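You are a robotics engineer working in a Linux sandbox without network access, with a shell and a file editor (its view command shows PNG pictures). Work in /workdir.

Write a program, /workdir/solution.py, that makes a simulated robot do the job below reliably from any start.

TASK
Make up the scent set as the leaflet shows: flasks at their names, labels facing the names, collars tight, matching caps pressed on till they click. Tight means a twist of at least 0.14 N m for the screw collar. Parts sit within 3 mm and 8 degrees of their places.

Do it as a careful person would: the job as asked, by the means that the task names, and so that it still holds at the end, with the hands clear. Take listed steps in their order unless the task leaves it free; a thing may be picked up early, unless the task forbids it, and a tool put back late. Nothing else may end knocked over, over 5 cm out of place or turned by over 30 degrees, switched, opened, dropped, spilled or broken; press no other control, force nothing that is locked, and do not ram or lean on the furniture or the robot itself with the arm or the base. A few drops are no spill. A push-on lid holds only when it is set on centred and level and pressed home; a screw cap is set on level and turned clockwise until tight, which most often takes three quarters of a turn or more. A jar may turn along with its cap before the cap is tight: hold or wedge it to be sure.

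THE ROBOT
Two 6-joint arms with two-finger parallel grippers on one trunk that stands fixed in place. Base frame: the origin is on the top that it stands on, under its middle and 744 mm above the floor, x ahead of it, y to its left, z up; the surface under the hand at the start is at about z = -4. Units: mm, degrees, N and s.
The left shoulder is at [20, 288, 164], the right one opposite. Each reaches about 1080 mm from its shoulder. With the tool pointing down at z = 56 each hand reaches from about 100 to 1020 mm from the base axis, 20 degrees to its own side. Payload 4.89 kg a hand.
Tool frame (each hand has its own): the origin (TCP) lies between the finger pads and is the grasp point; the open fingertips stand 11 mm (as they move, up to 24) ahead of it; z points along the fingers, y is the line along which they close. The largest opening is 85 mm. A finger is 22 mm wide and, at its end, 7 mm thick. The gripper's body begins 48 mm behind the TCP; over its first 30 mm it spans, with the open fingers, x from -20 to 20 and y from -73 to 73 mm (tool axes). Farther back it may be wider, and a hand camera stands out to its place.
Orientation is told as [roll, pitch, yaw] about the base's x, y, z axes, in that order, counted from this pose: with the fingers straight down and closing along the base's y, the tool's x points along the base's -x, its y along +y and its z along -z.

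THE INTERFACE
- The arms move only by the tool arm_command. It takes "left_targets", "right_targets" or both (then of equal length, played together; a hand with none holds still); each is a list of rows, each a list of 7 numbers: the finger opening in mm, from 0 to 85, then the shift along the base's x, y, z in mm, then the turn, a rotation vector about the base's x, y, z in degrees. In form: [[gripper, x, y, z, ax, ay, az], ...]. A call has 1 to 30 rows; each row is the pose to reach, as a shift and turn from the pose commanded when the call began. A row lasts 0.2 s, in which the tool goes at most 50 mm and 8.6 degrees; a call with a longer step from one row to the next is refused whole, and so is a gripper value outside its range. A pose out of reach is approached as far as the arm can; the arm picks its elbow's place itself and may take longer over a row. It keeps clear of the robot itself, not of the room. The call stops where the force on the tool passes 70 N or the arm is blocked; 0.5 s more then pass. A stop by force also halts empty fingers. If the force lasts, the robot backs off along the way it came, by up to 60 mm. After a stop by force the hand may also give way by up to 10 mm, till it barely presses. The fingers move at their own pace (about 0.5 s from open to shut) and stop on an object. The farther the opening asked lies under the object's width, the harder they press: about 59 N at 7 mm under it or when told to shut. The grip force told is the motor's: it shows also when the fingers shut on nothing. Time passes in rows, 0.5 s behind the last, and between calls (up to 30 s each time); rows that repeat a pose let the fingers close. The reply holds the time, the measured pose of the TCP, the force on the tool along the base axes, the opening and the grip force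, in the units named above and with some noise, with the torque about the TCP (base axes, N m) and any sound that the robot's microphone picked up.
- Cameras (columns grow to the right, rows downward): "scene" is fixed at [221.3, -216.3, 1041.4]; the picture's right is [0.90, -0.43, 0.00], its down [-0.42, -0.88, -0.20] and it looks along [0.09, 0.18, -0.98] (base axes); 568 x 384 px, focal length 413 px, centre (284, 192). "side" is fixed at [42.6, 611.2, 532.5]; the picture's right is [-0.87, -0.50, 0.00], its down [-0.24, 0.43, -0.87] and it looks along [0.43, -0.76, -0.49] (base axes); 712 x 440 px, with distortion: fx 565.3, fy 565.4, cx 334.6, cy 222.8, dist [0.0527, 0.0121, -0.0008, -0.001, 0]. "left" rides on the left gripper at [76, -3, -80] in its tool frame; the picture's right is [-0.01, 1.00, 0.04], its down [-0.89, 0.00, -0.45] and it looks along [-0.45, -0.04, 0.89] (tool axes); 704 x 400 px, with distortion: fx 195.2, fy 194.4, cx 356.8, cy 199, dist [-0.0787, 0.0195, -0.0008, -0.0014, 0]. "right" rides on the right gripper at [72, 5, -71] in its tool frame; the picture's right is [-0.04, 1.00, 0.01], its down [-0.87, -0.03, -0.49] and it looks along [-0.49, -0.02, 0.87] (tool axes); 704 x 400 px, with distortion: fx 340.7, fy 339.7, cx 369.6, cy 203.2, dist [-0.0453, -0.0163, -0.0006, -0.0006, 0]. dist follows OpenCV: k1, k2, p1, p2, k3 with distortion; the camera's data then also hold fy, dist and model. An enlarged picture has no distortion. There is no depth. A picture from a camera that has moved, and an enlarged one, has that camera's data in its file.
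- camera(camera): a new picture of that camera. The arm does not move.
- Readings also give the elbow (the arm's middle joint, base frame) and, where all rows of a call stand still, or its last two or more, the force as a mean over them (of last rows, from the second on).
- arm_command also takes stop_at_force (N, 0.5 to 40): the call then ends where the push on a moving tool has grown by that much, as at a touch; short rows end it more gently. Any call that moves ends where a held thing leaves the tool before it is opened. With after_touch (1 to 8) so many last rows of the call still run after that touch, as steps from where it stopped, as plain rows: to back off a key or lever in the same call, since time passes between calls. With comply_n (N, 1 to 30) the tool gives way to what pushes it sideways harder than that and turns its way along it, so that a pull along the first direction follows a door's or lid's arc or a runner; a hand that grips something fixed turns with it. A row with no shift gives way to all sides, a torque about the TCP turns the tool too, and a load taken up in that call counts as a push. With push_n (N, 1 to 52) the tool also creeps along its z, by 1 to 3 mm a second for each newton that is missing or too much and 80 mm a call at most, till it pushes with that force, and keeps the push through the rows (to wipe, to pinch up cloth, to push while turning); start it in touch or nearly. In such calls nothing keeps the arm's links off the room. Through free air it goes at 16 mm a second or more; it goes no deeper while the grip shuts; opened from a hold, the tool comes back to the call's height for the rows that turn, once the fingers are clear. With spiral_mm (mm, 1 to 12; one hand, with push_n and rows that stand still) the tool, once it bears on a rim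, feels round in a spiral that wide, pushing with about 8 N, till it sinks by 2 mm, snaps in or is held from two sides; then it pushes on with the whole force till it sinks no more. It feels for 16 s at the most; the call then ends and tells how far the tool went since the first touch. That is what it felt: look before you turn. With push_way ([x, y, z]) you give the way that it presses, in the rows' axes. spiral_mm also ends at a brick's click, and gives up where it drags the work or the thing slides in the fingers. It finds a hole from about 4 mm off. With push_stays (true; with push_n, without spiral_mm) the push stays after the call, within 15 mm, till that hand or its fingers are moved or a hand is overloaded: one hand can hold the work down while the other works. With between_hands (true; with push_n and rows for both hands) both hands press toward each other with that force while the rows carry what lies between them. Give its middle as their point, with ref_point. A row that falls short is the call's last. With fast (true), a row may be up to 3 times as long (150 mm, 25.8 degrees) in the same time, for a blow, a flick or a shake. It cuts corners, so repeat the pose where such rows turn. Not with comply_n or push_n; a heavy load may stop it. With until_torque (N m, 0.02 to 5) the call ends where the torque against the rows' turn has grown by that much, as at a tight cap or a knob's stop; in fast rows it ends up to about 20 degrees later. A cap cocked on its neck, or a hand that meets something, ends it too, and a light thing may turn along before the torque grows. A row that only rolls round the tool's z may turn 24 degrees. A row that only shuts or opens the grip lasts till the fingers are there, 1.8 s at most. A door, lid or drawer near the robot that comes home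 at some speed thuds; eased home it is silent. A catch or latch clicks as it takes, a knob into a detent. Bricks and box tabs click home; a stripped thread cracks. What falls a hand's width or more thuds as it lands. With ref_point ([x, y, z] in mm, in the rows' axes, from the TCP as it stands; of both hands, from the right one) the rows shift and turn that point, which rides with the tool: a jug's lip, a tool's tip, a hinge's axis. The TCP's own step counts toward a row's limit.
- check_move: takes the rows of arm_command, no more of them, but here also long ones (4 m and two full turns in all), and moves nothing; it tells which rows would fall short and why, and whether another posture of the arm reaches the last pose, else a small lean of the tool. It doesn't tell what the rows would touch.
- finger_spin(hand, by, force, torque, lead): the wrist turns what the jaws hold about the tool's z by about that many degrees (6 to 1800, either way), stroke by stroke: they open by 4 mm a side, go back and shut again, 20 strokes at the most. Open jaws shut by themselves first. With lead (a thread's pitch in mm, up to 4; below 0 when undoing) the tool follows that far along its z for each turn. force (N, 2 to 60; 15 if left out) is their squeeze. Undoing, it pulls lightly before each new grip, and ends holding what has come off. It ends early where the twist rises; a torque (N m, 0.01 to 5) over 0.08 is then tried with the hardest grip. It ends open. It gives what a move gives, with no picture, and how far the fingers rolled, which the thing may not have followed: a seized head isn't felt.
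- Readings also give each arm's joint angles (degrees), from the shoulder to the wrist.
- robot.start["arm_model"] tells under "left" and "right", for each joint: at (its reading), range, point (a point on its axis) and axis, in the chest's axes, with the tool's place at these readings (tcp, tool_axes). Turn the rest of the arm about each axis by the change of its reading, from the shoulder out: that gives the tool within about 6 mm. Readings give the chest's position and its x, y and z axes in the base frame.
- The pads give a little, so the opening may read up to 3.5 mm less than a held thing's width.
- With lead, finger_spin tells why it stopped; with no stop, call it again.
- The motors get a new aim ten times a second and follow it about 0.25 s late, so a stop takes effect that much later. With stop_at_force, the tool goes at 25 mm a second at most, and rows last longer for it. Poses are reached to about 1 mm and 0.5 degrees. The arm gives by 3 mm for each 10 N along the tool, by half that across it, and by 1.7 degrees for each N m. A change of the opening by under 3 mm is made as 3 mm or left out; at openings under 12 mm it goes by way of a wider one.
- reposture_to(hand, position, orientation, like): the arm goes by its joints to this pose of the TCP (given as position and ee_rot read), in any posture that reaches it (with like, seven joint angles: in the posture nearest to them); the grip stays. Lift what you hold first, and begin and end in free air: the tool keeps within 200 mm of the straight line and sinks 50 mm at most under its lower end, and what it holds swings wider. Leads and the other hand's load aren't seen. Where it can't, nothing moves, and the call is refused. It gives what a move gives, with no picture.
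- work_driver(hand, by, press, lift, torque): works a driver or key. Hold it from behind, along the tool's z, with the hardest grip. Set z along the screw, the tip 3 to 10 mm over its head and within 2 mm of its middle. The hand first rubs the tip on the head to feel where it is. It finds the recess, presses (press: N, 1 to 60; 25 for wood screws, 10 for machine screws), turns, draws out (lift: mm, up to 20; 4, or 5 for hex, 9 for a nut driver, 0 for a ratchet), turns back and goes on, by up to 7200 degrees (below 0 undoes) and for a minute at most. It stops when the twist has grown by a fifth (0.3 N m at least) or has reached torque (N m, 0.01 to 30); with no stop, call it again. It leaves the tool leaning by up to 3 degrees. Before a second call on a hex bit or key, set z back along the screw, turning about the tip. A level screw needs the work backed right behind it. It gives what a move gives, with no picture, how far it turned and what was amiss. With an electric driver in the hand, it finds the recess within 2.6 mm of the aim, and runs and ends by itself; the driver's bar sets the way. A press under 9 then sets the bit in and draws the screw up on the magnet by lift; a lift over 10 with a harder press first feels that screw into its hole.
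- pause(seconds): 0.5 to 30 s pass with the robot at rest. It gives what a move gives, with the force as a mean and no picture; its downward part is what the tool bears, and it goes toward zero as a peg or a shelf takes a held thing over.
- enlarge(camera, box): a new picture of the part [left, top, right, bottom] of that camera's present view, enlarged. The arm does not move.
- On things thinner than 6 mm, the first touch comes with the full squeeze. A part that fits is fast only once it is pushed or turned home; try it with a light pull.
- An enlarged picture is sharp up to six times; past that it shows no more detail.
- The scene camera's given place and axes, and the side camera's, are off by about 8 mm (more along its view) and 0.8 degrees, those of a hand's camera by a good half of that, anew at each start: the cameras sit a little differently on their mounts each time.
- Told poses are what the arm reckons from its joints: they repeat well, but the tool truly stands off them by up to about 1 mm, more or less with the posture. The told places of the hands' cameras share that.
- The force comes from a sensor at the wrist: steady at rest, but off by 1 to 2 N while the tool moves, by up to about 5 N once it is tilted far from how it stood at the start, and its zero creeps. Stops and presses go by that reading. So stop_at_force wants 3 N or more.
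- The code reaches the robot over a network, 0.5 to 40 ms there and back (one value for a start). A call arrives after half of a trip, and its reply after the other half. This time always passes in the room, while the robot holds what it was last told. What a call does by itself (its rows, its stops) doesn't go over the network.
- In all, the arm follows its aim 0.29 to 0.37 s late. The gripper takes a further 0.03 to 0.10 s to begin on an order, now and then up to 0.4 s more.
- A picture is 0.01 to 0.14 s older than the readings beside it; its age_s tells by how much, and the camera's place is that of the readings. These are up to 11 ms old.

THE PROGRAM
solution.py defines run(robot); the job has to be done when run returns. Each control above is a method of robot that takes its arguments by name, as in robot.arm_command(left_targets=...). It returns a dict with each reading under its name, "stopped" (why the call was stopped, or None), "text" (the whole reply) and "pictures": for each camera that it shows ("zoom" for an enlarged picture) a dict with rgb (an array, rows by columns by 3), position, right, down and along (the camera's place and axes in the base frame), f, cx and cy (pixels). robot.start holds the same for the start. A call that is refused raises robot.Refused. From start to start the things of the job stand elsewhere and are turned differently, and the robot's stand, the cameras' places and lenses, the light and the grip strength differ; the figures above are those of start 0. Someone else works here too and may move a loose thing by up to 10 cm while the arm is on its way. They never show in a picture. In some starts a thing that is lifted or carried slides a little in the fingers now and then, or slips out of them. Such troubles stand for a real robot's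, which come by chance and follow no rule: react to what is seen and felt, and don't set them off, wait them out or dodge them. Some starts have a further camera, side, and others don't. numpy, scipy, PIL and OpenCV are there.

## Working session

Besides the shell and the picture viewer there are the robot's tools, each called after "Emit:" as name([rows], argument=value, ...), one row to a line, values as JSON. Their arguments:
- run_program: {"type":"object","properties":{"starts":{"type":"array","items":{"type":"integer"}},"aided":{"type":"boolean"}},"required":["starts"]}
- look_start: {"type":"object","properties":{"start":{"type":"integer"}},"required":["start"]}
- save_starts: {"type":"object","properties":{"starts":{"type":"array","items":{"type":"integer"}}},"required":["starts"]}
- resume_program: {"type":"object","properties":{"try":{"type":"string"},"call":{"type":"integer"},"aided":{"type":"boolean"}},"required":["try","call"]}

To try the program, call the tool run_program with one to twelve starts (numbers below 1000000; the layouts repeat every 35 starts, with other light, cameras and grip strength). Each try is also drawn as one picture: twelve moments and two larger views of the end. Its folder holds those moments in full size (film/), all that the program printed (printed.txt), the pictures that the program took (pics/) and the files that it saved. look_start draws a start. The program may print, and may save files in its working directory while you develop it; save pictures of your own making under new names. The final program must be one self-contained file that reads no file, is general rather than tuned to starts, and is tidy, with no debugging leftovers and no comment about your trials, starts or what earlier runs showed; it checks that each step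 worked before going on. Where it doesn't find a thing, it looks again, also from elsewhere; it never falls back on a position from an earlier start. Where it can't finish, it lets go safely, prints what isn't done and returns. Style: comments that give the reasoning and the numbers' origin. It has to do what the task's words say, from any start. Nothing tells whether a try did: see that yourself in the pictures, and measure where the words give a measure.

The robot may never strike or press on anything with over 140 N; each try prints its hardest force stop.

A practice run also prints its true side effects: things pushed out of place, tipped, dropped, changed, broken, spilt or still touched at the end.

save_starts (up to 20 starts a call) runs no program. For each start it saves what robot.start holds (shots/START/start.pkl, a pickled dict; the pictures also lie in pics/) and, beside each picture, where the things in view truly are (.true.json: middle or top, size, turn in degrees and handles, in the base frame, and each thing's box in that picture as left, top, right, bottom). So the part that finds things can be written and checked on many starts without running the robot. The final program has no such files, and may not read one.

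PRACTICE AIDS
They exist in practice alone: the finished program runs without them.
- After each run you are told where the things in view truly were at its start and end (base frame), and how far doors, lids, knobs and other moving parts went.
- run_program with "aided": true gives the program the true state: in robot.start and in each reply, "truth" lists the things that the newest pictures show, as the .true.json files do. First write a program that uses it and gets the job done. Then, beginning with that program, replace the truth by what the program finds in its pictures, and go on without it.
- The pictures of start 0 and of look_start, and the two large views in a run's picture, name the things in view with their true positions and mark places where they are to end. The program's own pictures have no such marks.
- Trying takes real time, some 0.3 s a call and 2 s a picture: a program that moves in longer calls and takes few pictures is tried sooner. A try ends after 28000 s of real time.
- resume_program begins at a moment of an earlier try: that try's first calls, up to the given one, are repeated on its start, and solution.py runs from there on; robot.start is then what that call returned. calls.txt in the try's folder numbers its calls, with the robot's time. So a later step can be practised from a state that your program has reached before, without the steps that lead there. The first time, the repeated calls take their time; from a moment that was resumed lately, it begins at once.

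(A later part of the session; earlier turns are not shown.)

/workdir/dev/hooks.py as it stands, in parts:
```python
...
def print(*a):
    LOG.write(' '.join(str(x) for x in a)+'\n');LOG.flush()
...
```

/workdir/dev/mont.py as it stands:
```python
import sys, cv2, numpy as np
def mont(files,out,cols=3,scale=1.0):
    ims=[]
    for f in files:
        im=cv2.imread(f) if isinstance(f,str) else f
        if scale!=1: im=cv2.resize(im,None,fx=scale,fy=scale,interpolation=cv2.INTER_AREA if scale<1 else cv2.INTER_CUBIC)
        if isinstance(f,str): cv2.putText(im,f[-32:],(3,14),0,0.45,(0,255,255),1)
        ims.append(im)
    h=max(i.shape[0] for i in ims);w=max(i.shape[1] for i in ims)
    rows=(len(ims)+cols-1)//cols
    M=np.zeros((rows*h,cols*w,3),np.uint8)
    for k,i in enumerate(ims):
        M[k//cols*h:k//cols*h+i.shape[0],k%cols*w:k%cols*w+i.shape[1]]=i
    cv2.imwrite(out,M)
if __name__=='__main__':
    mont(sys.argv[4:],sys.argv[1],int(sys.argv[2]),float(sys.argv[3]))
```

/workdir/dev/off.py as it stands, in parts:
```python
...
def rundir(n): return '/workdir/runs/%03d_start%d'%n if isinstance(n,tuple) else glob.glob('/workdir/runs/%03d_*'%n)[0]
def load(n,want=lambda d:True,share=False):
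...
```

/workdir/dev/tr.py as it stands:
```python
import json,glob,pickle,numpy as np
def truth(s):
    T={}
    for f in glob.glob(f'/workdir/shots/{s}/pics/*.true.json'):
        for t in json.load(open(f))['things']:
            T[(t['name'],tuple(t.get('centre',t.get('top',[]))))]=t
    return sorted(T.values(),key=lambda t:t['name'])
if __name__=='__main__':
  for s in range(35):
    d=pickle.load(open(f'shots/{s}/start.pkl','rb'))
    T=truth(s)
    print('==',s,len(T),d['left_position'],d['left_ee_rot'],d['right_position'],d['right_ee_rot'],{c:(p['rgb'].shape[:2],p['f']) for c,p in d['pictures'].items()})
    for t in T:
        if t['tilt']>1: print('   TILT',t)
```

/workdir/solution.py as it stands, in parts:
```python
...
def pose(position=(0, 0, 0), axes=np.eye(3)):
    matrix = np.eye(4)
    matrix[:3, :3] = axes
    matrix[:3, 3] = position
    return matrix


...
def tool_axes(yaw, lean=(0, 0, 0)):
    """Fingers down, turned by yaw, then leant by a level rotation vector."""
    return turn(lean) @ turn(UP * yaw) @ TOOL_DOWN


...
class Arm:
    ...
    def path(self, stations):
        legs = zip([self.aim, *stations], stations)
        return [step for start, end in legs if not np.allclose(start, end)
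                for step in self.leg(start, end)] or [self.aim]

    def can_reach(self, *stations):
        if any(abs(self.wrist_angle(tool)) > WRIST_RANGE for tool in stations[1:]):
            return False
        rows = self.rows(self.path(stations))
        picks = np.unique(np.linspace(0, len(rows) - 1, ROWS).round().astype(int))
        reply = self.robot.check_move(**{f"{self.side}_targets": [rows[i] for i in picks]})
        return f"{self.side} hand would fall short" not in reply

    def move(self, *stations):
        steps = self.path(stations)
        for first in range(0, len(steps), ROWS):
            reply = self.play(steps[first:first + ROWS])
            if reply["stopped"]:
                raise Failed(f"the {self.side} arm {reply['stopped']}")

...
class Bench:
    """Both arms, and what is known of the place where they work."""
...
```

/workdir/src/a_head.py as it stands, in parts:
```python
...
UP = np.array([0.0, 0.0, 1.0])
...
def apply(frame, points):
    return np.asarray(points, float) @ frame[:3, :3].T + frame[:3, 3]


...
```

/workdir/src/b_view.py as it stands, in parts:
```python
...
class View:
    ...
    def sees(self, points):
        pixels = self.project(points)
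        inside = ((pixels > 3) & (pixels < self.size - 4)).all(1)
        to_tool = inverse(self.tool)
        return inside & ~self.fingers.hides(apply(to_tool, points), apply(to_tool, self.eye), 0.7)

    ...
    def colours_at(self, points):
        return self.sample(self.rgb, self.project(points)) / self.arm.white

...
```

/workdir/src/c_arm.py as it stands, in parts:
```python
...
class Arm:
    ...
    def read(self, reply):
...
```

View /workdir/dev/m1.png

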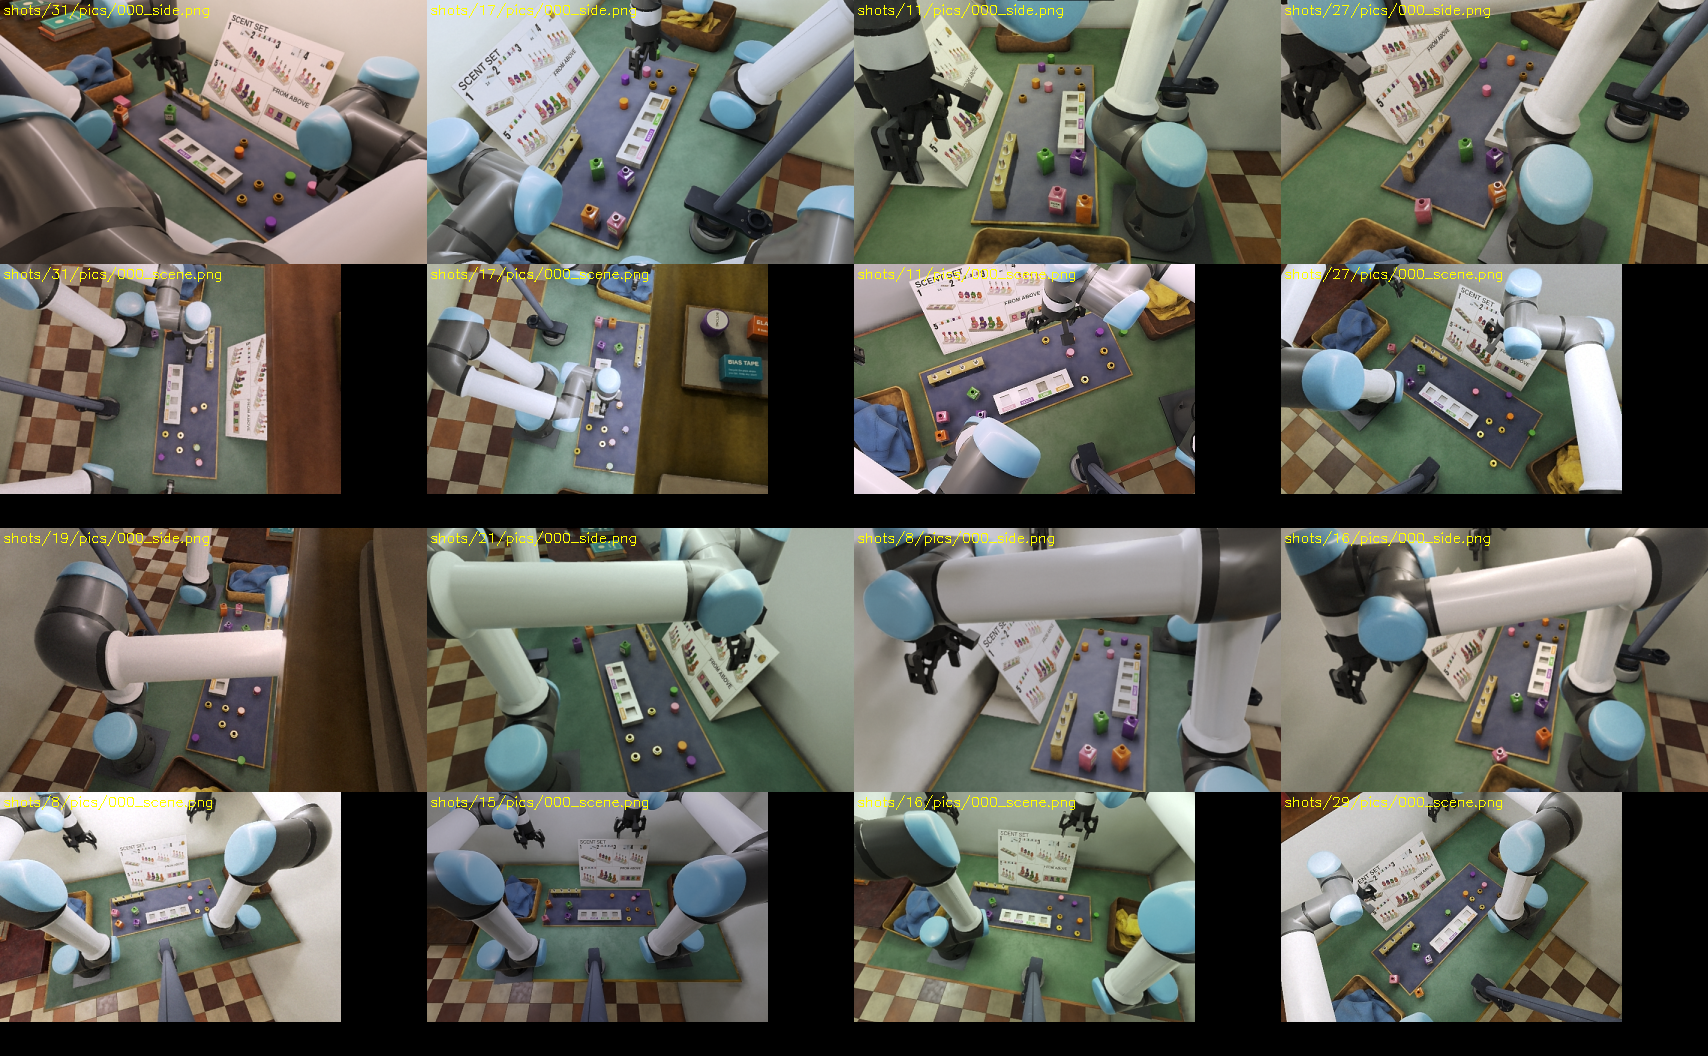

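```bash
cd /workdir && cat > dev/e7.py <<'E'
def run(robot):
  try:
    B=Bench(robot);L,R=B.left,B.right
    R.move(pose([300,0,200],tool_axes(0)))
    for p in ((510,440),(510,380),(510,320),(510,260),(460,280)):
        t=pose([*p,290],tool_axes(0))
        L.move(t);print('park',p,L.joints)
        for x in (235,255,275):
            o=''
            for y in (210,230,250,270,290,310):
                o+=' %d:'%y
                for yaw in (-90,0,90,170):
                    o+='+' if R.can_reach(pose([x,0,200],tool_axes(yaw)),pose([x,y,200],tool_axes(yaw)),pose([x,y,60],tool_axes(yaw))) else '-'
            print(x,o)
    rows=R.rows(R.path([pose([235,290,200],tool_axes(90))]))
    print(robot.check_move(right_targets=rows)['text'])
  except Exception: print(traceback.format_exc())
E
cat src/*.py dev/hooks.py dev/e7.py > solution.py; python - <<'E'
import pickle,glob,numpy as np
for f in sorted(glob.glob('/workdir/runs/009_*/tray.pkl')):
    T=pickle.load(open(f,'rb'));print(f[-18:],T[:3,3].round(),np.degrees(np.arctan2(T[1,0],T[0,0])).round(1))
E
```

```text
9_start10/tray.pkl [309. -96.  31.] 2.0
9_start14/tray.pkl [290. -54.  35.] -6.8
9_start17/tray.pkl [ 287. -204.   27.] 6.7
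09_start2/tray.pkl [281.  66.  31.] -2.2
9_start22/tray.pkl [292. -12.  26.] 4.9
9_start28/tray.pkl [291.  39.  35.] -6.6
09_start6/tray.pkl [253. -26.  33.] -4.4
```

Emit:
run_program(starts=[27], aided=true)

```text
start 27: the program ran to its end; ended at 11 s after 367 calls; force stops 0; side effects: none; picture: runs/012_start27/film.png
truly, at the start (base frame, mm): rose flask middle [307.0, 491.0, 25.0], turned -57.0 degrees; spray pump middle [396.0, 413.0, 45.0], turned -85.0 degrees; violet flask middle [239.0, 301.0, 35.0], turned -105.0 degrees; spray pump middle [400.0, 367.0, 45.0], turned 102.0 degrees; lime flask middle [315.0, 309.0, 35.0], turned -50.0 degrees; spray pump middle [404.0, 321.0, 45.0], turned -85.0 degrees; amber flask middle [187.0, 384.0, 35.0], turned -126.0 degrees; spray pump middle [408.0, 275.0, 45.0], turned -85.0 degrees; screw collar middle [267.0, -58.0, 13.0], turned -85.0 degrees; pink flask cap middle [394.0, 68.0, 17.0], turned -47.0 degrees; screw collar middle [215.0, -163.0, 3.0], turned -164.0 degrees; purple flask cap middle [473.0, -47.0, 17.0], turned -29.0 degrees; screw collar middle [332.0, -52.0, 13.0], turned -85.0 degrees; green flask cap middle [403.0, -208.0, 17.0], turned -177.0 degrees; screw collar middle [337.0, -112.0, 13.0], turned -85.0 degrees; orange flask cap middle [402.0, -105.0, 17.0], turned 15.0 degrees
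truly, at the end (base frame, mm): rose flask middle [307.0, 491.0, 25.0], turned -57.0 degrees; spray pump middle [396.0, 413.0, 45.0], turned -85.0 degrees; violet flask middle [239.0, 301.0, 35.0], turned -105.0 degrees; spray pump middle [400.0, 367.0, 45.0], turned 102.0 degrees; lime flask middle [315.0, 309.0, 35.0], turned -50.0 degrees; spray pump middle [404.0, 321.0, 45.0], turned -85.0 degrees; amber flask middle [187.0, 384.0, 35.0], turned -126.0 degrees; spray pump middle [408.0, 275.0, 45.0], turned -85.0 degrees; screw collar middle [267.0, -58.0, 13.0], turned -85.0 degrees; pink flask cap middle [394.0, 68.0, 17.0], turned -47.0 degrees; screw collar middle [215.0, -163.0, 3.0], turned -164.0 degrees; purple flask cap middle [473.0, -47.0, 17.0], turned -29.0 degrees; screw collar middle [332.0, -52.0, 13.0], turned -85.0 degrees; green flask cap middle [403.0, -208.0, 17.0], turned -177.0 degrees; screw collar middle [337.0, -112.0, 13.0], turned -85.0 degrees; orange flask cap middle [402.0, -105.0, 17.0], turned 15.0 degrees
```

```bash
cd /workdir && cat $(ls -d runs/*_start27 | tail -1)/log.txt
```

```text
park (510, 440) [-19.7  -7.8   0.  105.5  97.6  90.3 -19.7]
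235  210:+-++ 230:---+ 250:---- 270:---- 290:---- 310:----
255  210:++++ 230:+-++ 250:---+ 270:---+ 290:---+ 310:---+
275  210:++++ 230:++++ 250:+-++ 270:+-++ 290:+-++ 310:+-++
park (510, 380) [-12.1  -7.7   0.  105.4  97.8  90.2 -12.1]
235  210:+-++ 230:+-++ 250:---+ 270:---+ 290:---+ 310:---+
255  210:++++ 230:+-++ 250:+-++ 270:+-++ 290:+-++ 310:+-++
275  210:++++ 230:++++ 250:++++ 270:++++ 290:++++ 310:++++
park (510, 320) [ -4.3  -6.4   0.  104.3  97.9  90.2  -4.3]
235  210:++++ 230:+-++ 250:+-++ 270:+-++ 290:+-++ 310:+-++
255  210:++++ 230:++++ 250:++++ 270:++++ 290:++++ 310:++++
275  210:++++ 230:++++ 250:++++ 270:++++ 290:++++ 310:++++
park (510, 260) [  3.4  -3.9   0.  102.1  98.1  90.2   3.3]
235  210:++++ 230:++++ 250:++++ 270:++++ 290:++++ 310:++++
255  210:++++ 230:++++ 250:++++ 270:++++ 290:++++ 310:++++
275  210:++++ 230:++++ 250:++++ 270:++++ 290:++++ 310:++++
park (460, 280) [  0.7 -11.9   0.  109.   97.2  89.9   0.7]
235  210:++++ 230:++++ 250:+-++ 270:+-++ 290:+-++ 310:+-++
255  210:++++ 230:++++ 250:++++ 270:++++ 290:++++ 310:++++
275  210:++++ 230:++++ 250:++++ 270:++++ 290:++++ 310:++++
every row is in reach
```

```bash
cd /workdir
cat > dev/c6.py <<'E'
exec(open('/workdir/dev/off.py').read())
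import collections
def hsv(c): return cv2.cvtColor(np.float32(c).reshape(-1,1,3),cv2.COLOR_RGB2HSV).reshape(-1,3)
for s in (2,6,10,14,17,22,28):
  tray=pickle.load(open(rundir((9,s))+'/tray.pkl','rb'))
  V=load((9,s),lambda d:d['tag']=='wide')
  for side in ('left','right'):
    A=collections.defaultdict(list)
    for v in V:
        if v.arm.side!=side:continue
        for t in truth(s):
            n=t['name']
            if (side=='left')!=(n.endswith('flask') or n=='spray pump'):continue
            r=3 if n=='spray pump' else 8
            P=np.array(t['centre'])+np.random.uniform(-r,r,(60,3))+UP*(25 if n=='spray pump' else 0)
            A[n.split()[0]].append(v.colours_at(P)[v.sees(P)])
        for n,lo,hi in(('mat',(50,-100,-25),(120,100,-25)),('table',(-200,-200,-36),(-130,200,-36)),('tray',(22,-100,0),(26,100,0))):
            P=apply(tray,np.random.uniform(lo,hi,(200,3)));A[n].append(v.colours_at(P)[v.sees(P)])
    o='%2d%s '%(s,side[0])
    for n in sorted(A):
        h=hsv(np.vstack(A[n]));q=np.percentile(h,[15,50,85],axis=0)
        o+='%s %d-%d s%d-%d v%d|'%(n[:4],q[0,0],q[2,0],q[0,1]*100,q[2,1]*100,q[1,2]) if n!='tray' else 'W%d|'%q[1,2]
    print(o)
E
python dev/c6.py | sort -k1.3,1.3 -s
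```

```text
 2l ambe 27-30 s53-77 v182|lime 95-99 s36-64 v115|mat 229-236 s12-19 v113|rose 340-347 s28-51 v168|spra 30-48 s31-49 v93|tabl 94-99 s36-41 v119|W194|viol 282-291 s25-62 v96|
 6l ambe 18-28 s42-82 v169|lime 100-109 s16-57 v130|mat 224-228 s15-26 v135|rose 331-342 s31-50 v139|spra 29-88 s7-35 v108|tabl 123-130 s23-26 v118|W208|viol 270-276 s36-60 v128|
10l ambe 20-26 s58-85 v119|lime 102-109 s23-57 v107|mat 230-235 s13-23 v86|rose 346-350 s26-51 v138|spra 37-45 s20-38 v102|tabl 105-111 s26-29 v110|W180|viol 276-280 s19-56 v80|
14l ambe 21-25 s78-89 v161|lime 98-103 s28-65 v123|mat 228-232 s14-24 v127|rose 336-344 s36-57 v161|spra 32-53 s27-44 v98|tabl 114-119 s20-24 v113|W211|viol 275-278 s34-64 v80|
17l ambe 21-30 s62-83 v140|lime 98-103 s27-57 v95|mat 231-236 s13-21 v111|rose 342-346 s30-41 v167|spra 28-42 s21-40 v88|tabl 128-135 s16-21 v115|W206|viol 278-283 s21-53 v98|
22l ambe 22-26 s82-96 v157|lime 98-103 s28-66 v113|mat 230-234 s16-22 v101|rose 349-354 s50-60 v126|spra 35-52 s22-38 v97|tabl 124-128 s30-34 v121|W202|viol 280-284 s46-65 v92|
28l ambe 33-41 s2-74 v218|lime 100-106 s34-61 v151|mat 236-239 s13-21 v153|rose 340-350 s23-52 v199|spra 27-58 s17-38 v121|tabl 140-143 s22-24 v139|W222|viol 280-284 s36-64 v116|
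 2r gree 97-100 s58-67 v117|mat 231-236 s12-20 v106|oran 32-38 s76-85 v190|pink 339-349 s25-43 v191|purp 283-286 s45-57 v129|scre 33-48 s37-82 v114|tabl 94-98 s35-40 v121|W200|
 6r gree 94-101 s53-59 v180|mat 222-226 s14-26 v158|oran 32-40 s51-78 v205|pink 332-336 s8-35 v200|purp 274-279 s40-59 v167|scre 35-51 s27-84 v112|tabl 125-131 s22-25 v135|W238|
10r gree 97-101 s61-68 v135|mat 230-233 s14-24 v107|oran 23-30 s44-77 v203|pink 330-335 s27-39 v209|purp 273-277 s50-57 v135|scre 35-49 s28-76 v126|tabl 107-110 s25-27 v115|W206|
14r gree 75-100 s71-75 v109|mat 230-233 s14-24 v114|oran 31-36 s84-88 v183|pink 336-342 s23-41 v185|purp 278-283 s51-60 v139|scre 34-47 s34-85 v108|tabl 111-115 s22-26 v100|W198|
17r gree 93-101 s58-64 v179|mat 231-236 s11-19 v134|oran 25-40 s67-77 v227|pink 333-340 s20-35 v224|purp 278-284 s47-57 v185|scre 36-61 s12-76 v154|tabl 64-131 s5-20 v125|W240|
22r gree 79-101 s68-75 v118|mat 228-236 s15-26 v107|oran 28-33 s74-89 v182|pink 337-345 s33-54 v186|purp 277-282 s49-62 v153|scre 38-49 s41-86 v121|tabl 124-129 s26-33 v118|W201|
28r gree 95-105 s9-54 v158|mat 235-239 s14-23 v129|oran 32-41 s67-77 v167|pink 328-337 s16-36 v169|purp 278-282 s44-59 v128|scre 37-52 s34-84 v114|tabl 139-143 s22-25 v112|W183|
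```

```bash
cd /workdir && cat dev/e4.py | tail -32; cat dev/e5.py; grep -i -E "spin|twist|push|snap" runs/006_start0/{log,printed}.txt runs/008_start0/{log,printed}.txt 2>/dev/null | cut -c1-520 | head -20; tail -22 runs/008_start0/log.txt | cut -c1-220
```

```text
    def up(a,d):a.move(shifted(a.tool,UP*d))
    def hand(a,tag):TAG[0]=tag;a.picture(apply(a.tool,box_corners([-18,18],[-20,20],[-15,80 if 'pump' in tag else 45])))
    def tr(n,P):
        r=robot.camera(camera='scene');print('  TRUE',[(t['name'],t['centre'],t['yaw'],t['tilt'],t['foot_top_z'],{k:v for k,v in t.items() if k not in('name','centre','yaw','tilt','foot_top_z','size','box')}) for t in r['truth'] if length(np.array(t['centre'][:2])-P[:2])<25])
    try:
        for i,P,yaw in((1,[276.5,58.5,59],-21),(2,[357,57,59],34)):
            L.grip(48);go(L,P,yaw);L.grip(0);show(L,'grip');up(L,60);hand(L,'flask')
            go(L,pk(L,i,32+52+5),-1.3,150);hand(L,'flask2');down(L,35,6);L.grip(42);up(L,70);tr('',pk(L,i,0))
        for i,P in((1,[451.8,59.3,96]),(2,[451,11,96])):
            L.grip(30);go(L,P,0);L.grip(0);show(L,'grip');up(L,80);hand(L,'pump')
            go(L,pk(L,i,185),0,185);hand(L,'pump2');down(L,55,4,5);down(L,35,4);L.grip(25);up(L,60);tr('',pk(L,i,0));hand(L,'pump3')
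        L.move(*L.route(pose([380,0,200],tool_axes(0)),190),park(L))
        a=Rr
        for i,P in((1,[331.2,-322.5,33]),(2,[423,-474,33])):
            a.grip(38);go(a,P,0,160);a.grip(0);show(a,'grip');up(a,80);hand(a,'collar')
            go(a,pk(a,i,140),0,160);hand(a,'collar2');down(a,50,5);tr('',pk(a,i,0));hand(a,'collar3')
            if i==1:
                for k in range(3):
                    r=a.read(robot.finger_spin(hand='right',by=900,force=20,torque=.2,lead=2.5));show(a,'spin');print(r['text'][-400:]);tr('',pk(a,i,0))
            else:
                for k in range(5):
                    a.grip(34);a.move(pose(a.position,tool_axes(a.middle_yaw(a.tool)+90)));a.grip(0);show(a,'regrip')
                    r=a.command([[0,0,0,0,0,0,-10*(j+1)] for j in range(17)],until_torque=.2,push_n=4);show(a,'turn');tr('',pk(a,i,0))
                    if r['stopped']:break
            a.grip(36);up(a,60);hand(a,'collar4')
        for i,P in((1,[410,-386,38]),(2,[351,-427,38])):
            a.grip(40);go(a,P,45,160);a.grip(0);show(a,'grip');up(a,80);hand(a,'cap')
            go(a,pk(a,i,145),0,160);hand(a,'cap2');down(a,40,5);tr('',pk(a,i,0))
            for f in(10,20,30,45):
                r=a.command([[0,0,0,0,0,0,0]]*8,push_n=f);show(a,f'push{f}')
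            tr('',pk(a,i,0));a.grip(38);show(a,'open');up(a,60);hand(a,'cap3')
    except Exception: print(traceback.format_exc())
def run(robot):
    a=Arm(robot,'right');show(a,'start');a.opening=0
    Z=[0,0,0,0,0,0]
    r=a.command([[0]+Z]*8,push_n=30);show(a,'push30');print(r['text'][-300:])
    r=a.command([[0]+Z]*3);show(a,'still')
    r=a.command([[0,0,0,1,0,0,0]]*3);show(a,'up1')
    r=a.command([[0,0,0,1,0,0,0]]*3);show(a,'up1')
    a.grip(38);show(a,'open')
    for i in range(3):
        r=a.command([[38,0,0,20,0,0,0]]*2);show(a,'up20')
    p=a.position;rng=np.random.default_rng(0)
    for i in range(8):
        d=rng.normal(size=3)*[15,15,0];p=p+d
        t=time.time();a.command([[38,*d,0,0,0]]);e=[a.position-p]
        for k in range(3):a.command([[38]+Z]*2);e.append(a.position-p)
        a.command([[38,0,0,-k,0,0,0] for k in(3,6,9)]);e.append(a.position-p+UP*9);a.command([[38,0,0,9,0,0,0]]);e.append(a.position-p)
        print(d.round(),*[x.round(1) for x in e],round(time.time()-t,1))
    y0=a.middle_yaw(a.tool);a.move(pose(a.position,tool_axes(y0+160)));print(a.joints)
    for name,f in(('wrapped',lambda x:wrap(x)),('plain',lambda x:x)):
        print(name,robot.check_move(right_targets=[[38,0,0,0,0,0,f(-20.*k)] for k in range(1,17)])['text'][:200])
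    t=time.time();a.command([[38,0,0,0,0,0,-23.*k] for k in range(1,15)]);show(a,'roll');print(a.joints,time.time()-t)
    a.command([[38,0,0,0,0,0,wrap(23.*k)] for k in range(1,15)]);show(a,'roll');print(a.joints)
    try:a.command([[38,0,0,-.13*k,0,0,-23.*k] for k in range(1,15)]);show(a,'roll+z')
    except robot.Refused as e:print(e)
runs/006_start0/log.txt:spin right [ 295.6 -102.9  100.5] [-0.6, -0.5, -0.7] w 38.0 ff 0.0 F [ 0.3 -0.6  0.5] T [0.09 0.05 0.01] {'clock': 173.6, 'fingers rolled': 900.0, 'strokes': 7}
runs/006_start0/log.txt:spin right [ 294.9 -101.9  100.6] [0.3, -0.3, -86.8] w 38.0 ff 0.0 F [ 0.3 -0.2 -0.5] T [0.05 0.05 0.01] {'stopped': 'the twist at the wrist rose to the torque asked for', 'clock': 188.6, 'fingers rolled': 78.0, 'strokes': 3}
runs/006_start0/log.txt:stopped: the twist at the wrist rose to the torque asked for
runs/006_start0/log.txt:spin right [ 295.6 -101.8  100.6] [0.3, -0.3, -94.4] w 37.6 ff 0.0 F [ 0.3 -0.6  0.1] T [0.09 0.05 0.  ] {'stopped': 'the twist at the wrist rose to the torque asked for', 'clock': 200.1, 'fingers rolled': 1.0, 'strokes': 2}
runs/006_start0/log.txt:stopped: the twist at the wrist rose to the torque asked for
runs/006_start0/log.txt:push10 right [ 296.  -102.7  123.1] [-0.1, -0.2, 0.0] w 26.8 ff 58.8 F [-1.7 -1.2  8.8] T [-0.01  0.15  0.02] {'clock': 301.4}
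runs/006_start0/log.txt:push20 right [ 296.  -102.6  122.2] [-0.2, 0.2, 0.0] w 26.8 ff 58.9 F [-6.5 -2.9 22.8] T [-0.03  0.3   0.02] {'clock': 303.6, 'heard': 'snap'}
runs/006_start0/log.txt:push30 right [ 295.9 -102.4  122.1] [-0.2, 0.0, 0.0] w 26.8 ff 59.2 F [-6.8 -4.9 29.9] T [-0.07  0.27  0.02] {'clock': 305.9}
runs/006_start0/log.txt:push45 right [ 295.9 -102.4  122.1] [-0.2, 0.0, 0.1] w 26.8 ff 58.9 F [-9.5 -7.6 46.2] T [-0.11  0.37  0.02] {'clock': 308.1}
runs/008_start0/log.txt:push30 right [ 295.7 -102.5  122. ] [-0.2, 0.0, 0.0] w 26.8 ff 58.7 F [-8.1 -5.8 33.6] T [-0.18  0.34  0.  ] {'clock': 301.4, 'heard': 'snap'}
runs/008_start0/log.txt:heard: snap
up1 right [ 295.7 -102.4  122. ] [-0.2, 0.0, 0.0] w 26.8 ff 58.6 F [-5.2 -4.  24.4] T [-0.09  0.24  0.01] {'clock': 303.9}
up1 right [ 295.6 -102.7  122. ] [0.0, -0.1, 0.0] w 26.8 ff 59.1 F [-3.6 -1.4 21.1] T [-0.04  0.23  0.02] {'clock': 305.1}
open right [ 295.6 -102.7  122.1] [-0.1, 0.0, 0.0] w 38.3 ff 0.0 F [ 0.4 -0.3 -0.3] T [0.05 0.08 0.01] {'clock': 307.0}
up20 right [ 295.6 -102.8  133.4] [-0.1, 0.0, 0.0] w 38.3 ff 0.1 F [ 0.2 -0.4 -0.6] T [0.06 0.04 0.  ] {'clock': 308.0}
up20 right [ 295.6 -102.7  153.8] [-0.1, 0.0, 0.0] w 38.3 ff 0.0 F [ 0.1  0.2 -0.3] T [-0.01  0.03  0.  ] {'clock': 309.1}
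up20 right [ 295.5 -102.6  173.6] [-0.1, 0.0, 0.0] w 38.3 ff 0.0 F [-0.1 -0.5 -0.1] T [ 0.08 -0.01 -0.01] {'clock': 310.1}
[ 2. -2.  0.] [ 0.5 -0.4 -0.1] [ 0.5 -0.4 -0.1] [ 0.5 -0.4 -0.2] [ 0.5 -0.4 -0.1] [ 0.4 -0.3  0.2] [ 0.6 -0.2  0.6] 4.5
[ 2. -8.  0.] [ 0.4 -0.1  0.6] [0.3 0.  0.3] [0.3 0.  0.3] [0.3 0.  0.3] [ 0.1 -0.1  0.5] [ 0.  -0.2  0.2] 4.3
[20. 14. -0.] [ 0.4 -0.6  0. ] [ 0.4 -0.8  0. ] [ 0.4 -0.8  0. ] [ 0.4 -0.8  0. ] [ 0.4 -0.6 -0.1] [ 0.3 -0.7  0.4] 4.5
[-19.  -9.   0.] [ 0.6 -0.1  0.4] [ 0.7 -0.   0.3] [ 0.7 -0.   0.3] [ 0.7 -0.   0.3] [ 0.6 -0.   0.2] [ 0.6 -0.2  0.2] 4.3
[-35.  -3.  -0.] [ 0.4 -1.1  0. ] [ 0.6 -1.  -0.1] [ 0.6 -1.  -0.1] [ 0.6 -1.  -0.1] [ 0.9 -0.9 -0.2] [ 0.6 -0.8  0. ] 3.9
[-11.  -8.  -0.] [ 0.6 -0.6  0. ] [ 0.6 -0.5  0.2] [ 0.6 -0.5  0.3] [ 0.6 -0.5  0.3] [ 0.4 -0.3  0.1] [ 0.5 -0.6 -0.2] 4.0
[ 6. 16. -0.] [ 0.4 -0.1 -0.3] [ 0.3 -0.3 -0.3] [ 0.3 -0.3 -0.3] [ 0.3 -0.3 -0.3] [ 0.6 -0.1  0.6] [ 0.4 -0.2 -0.2] 4.0
[ 20. -10.   0.] [ 0.9 -0.2  1.1] [ 0.6 -0.1  1. ] [ 0.6 -0.1  1. ] [ 0.6 -0.1  1. ] [ 0.5 -0.3  0.5] [ 0.3 -0.6 -0.2] 3.9
[  33.4  -14.1    0.   128.3  113.9   90.  -160.3]
wrapped right hand would fall short: row 10, 11, 12, 13, 14, 15, 16 (row 10: joint 6 at its end (1 is at the shoulder); short by 1.0 mm and 145.0 degrees; another posture of the arm reaches the last pose)
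plain every row is in reach
roll right [ 281.  -113.9  173.9] [0.0, -0.1, -128.3] w 38.3 ff 0.0 F [-0.3 -0.1  0. ] T [ 0.03 -0.04  0.01] {'clock': 368.2}
[ 33.5 -14.2   0.  128.3 114.   90.1 161.8] 2.5101633071899414
roll right [ 280.9 -114.   173.6] [0.1, -0.1, -166.1] w 38.3 ff 0.1 F [-0.3 -0.1  0. ] T [ 0.03 -0.04  0.02] {'clock': 371.6}
[  33.4  -14.2    0.   128.3  114.    90.  -160.5]
roll+z right [ 281.  -113.8  172.2] [0.0, 0.0, -128.6] w 38.3 ff 0.1 F [-0.5  0.   0.3] T [ 0.01 -0.05  0.01] {'clock': 375.1}
```

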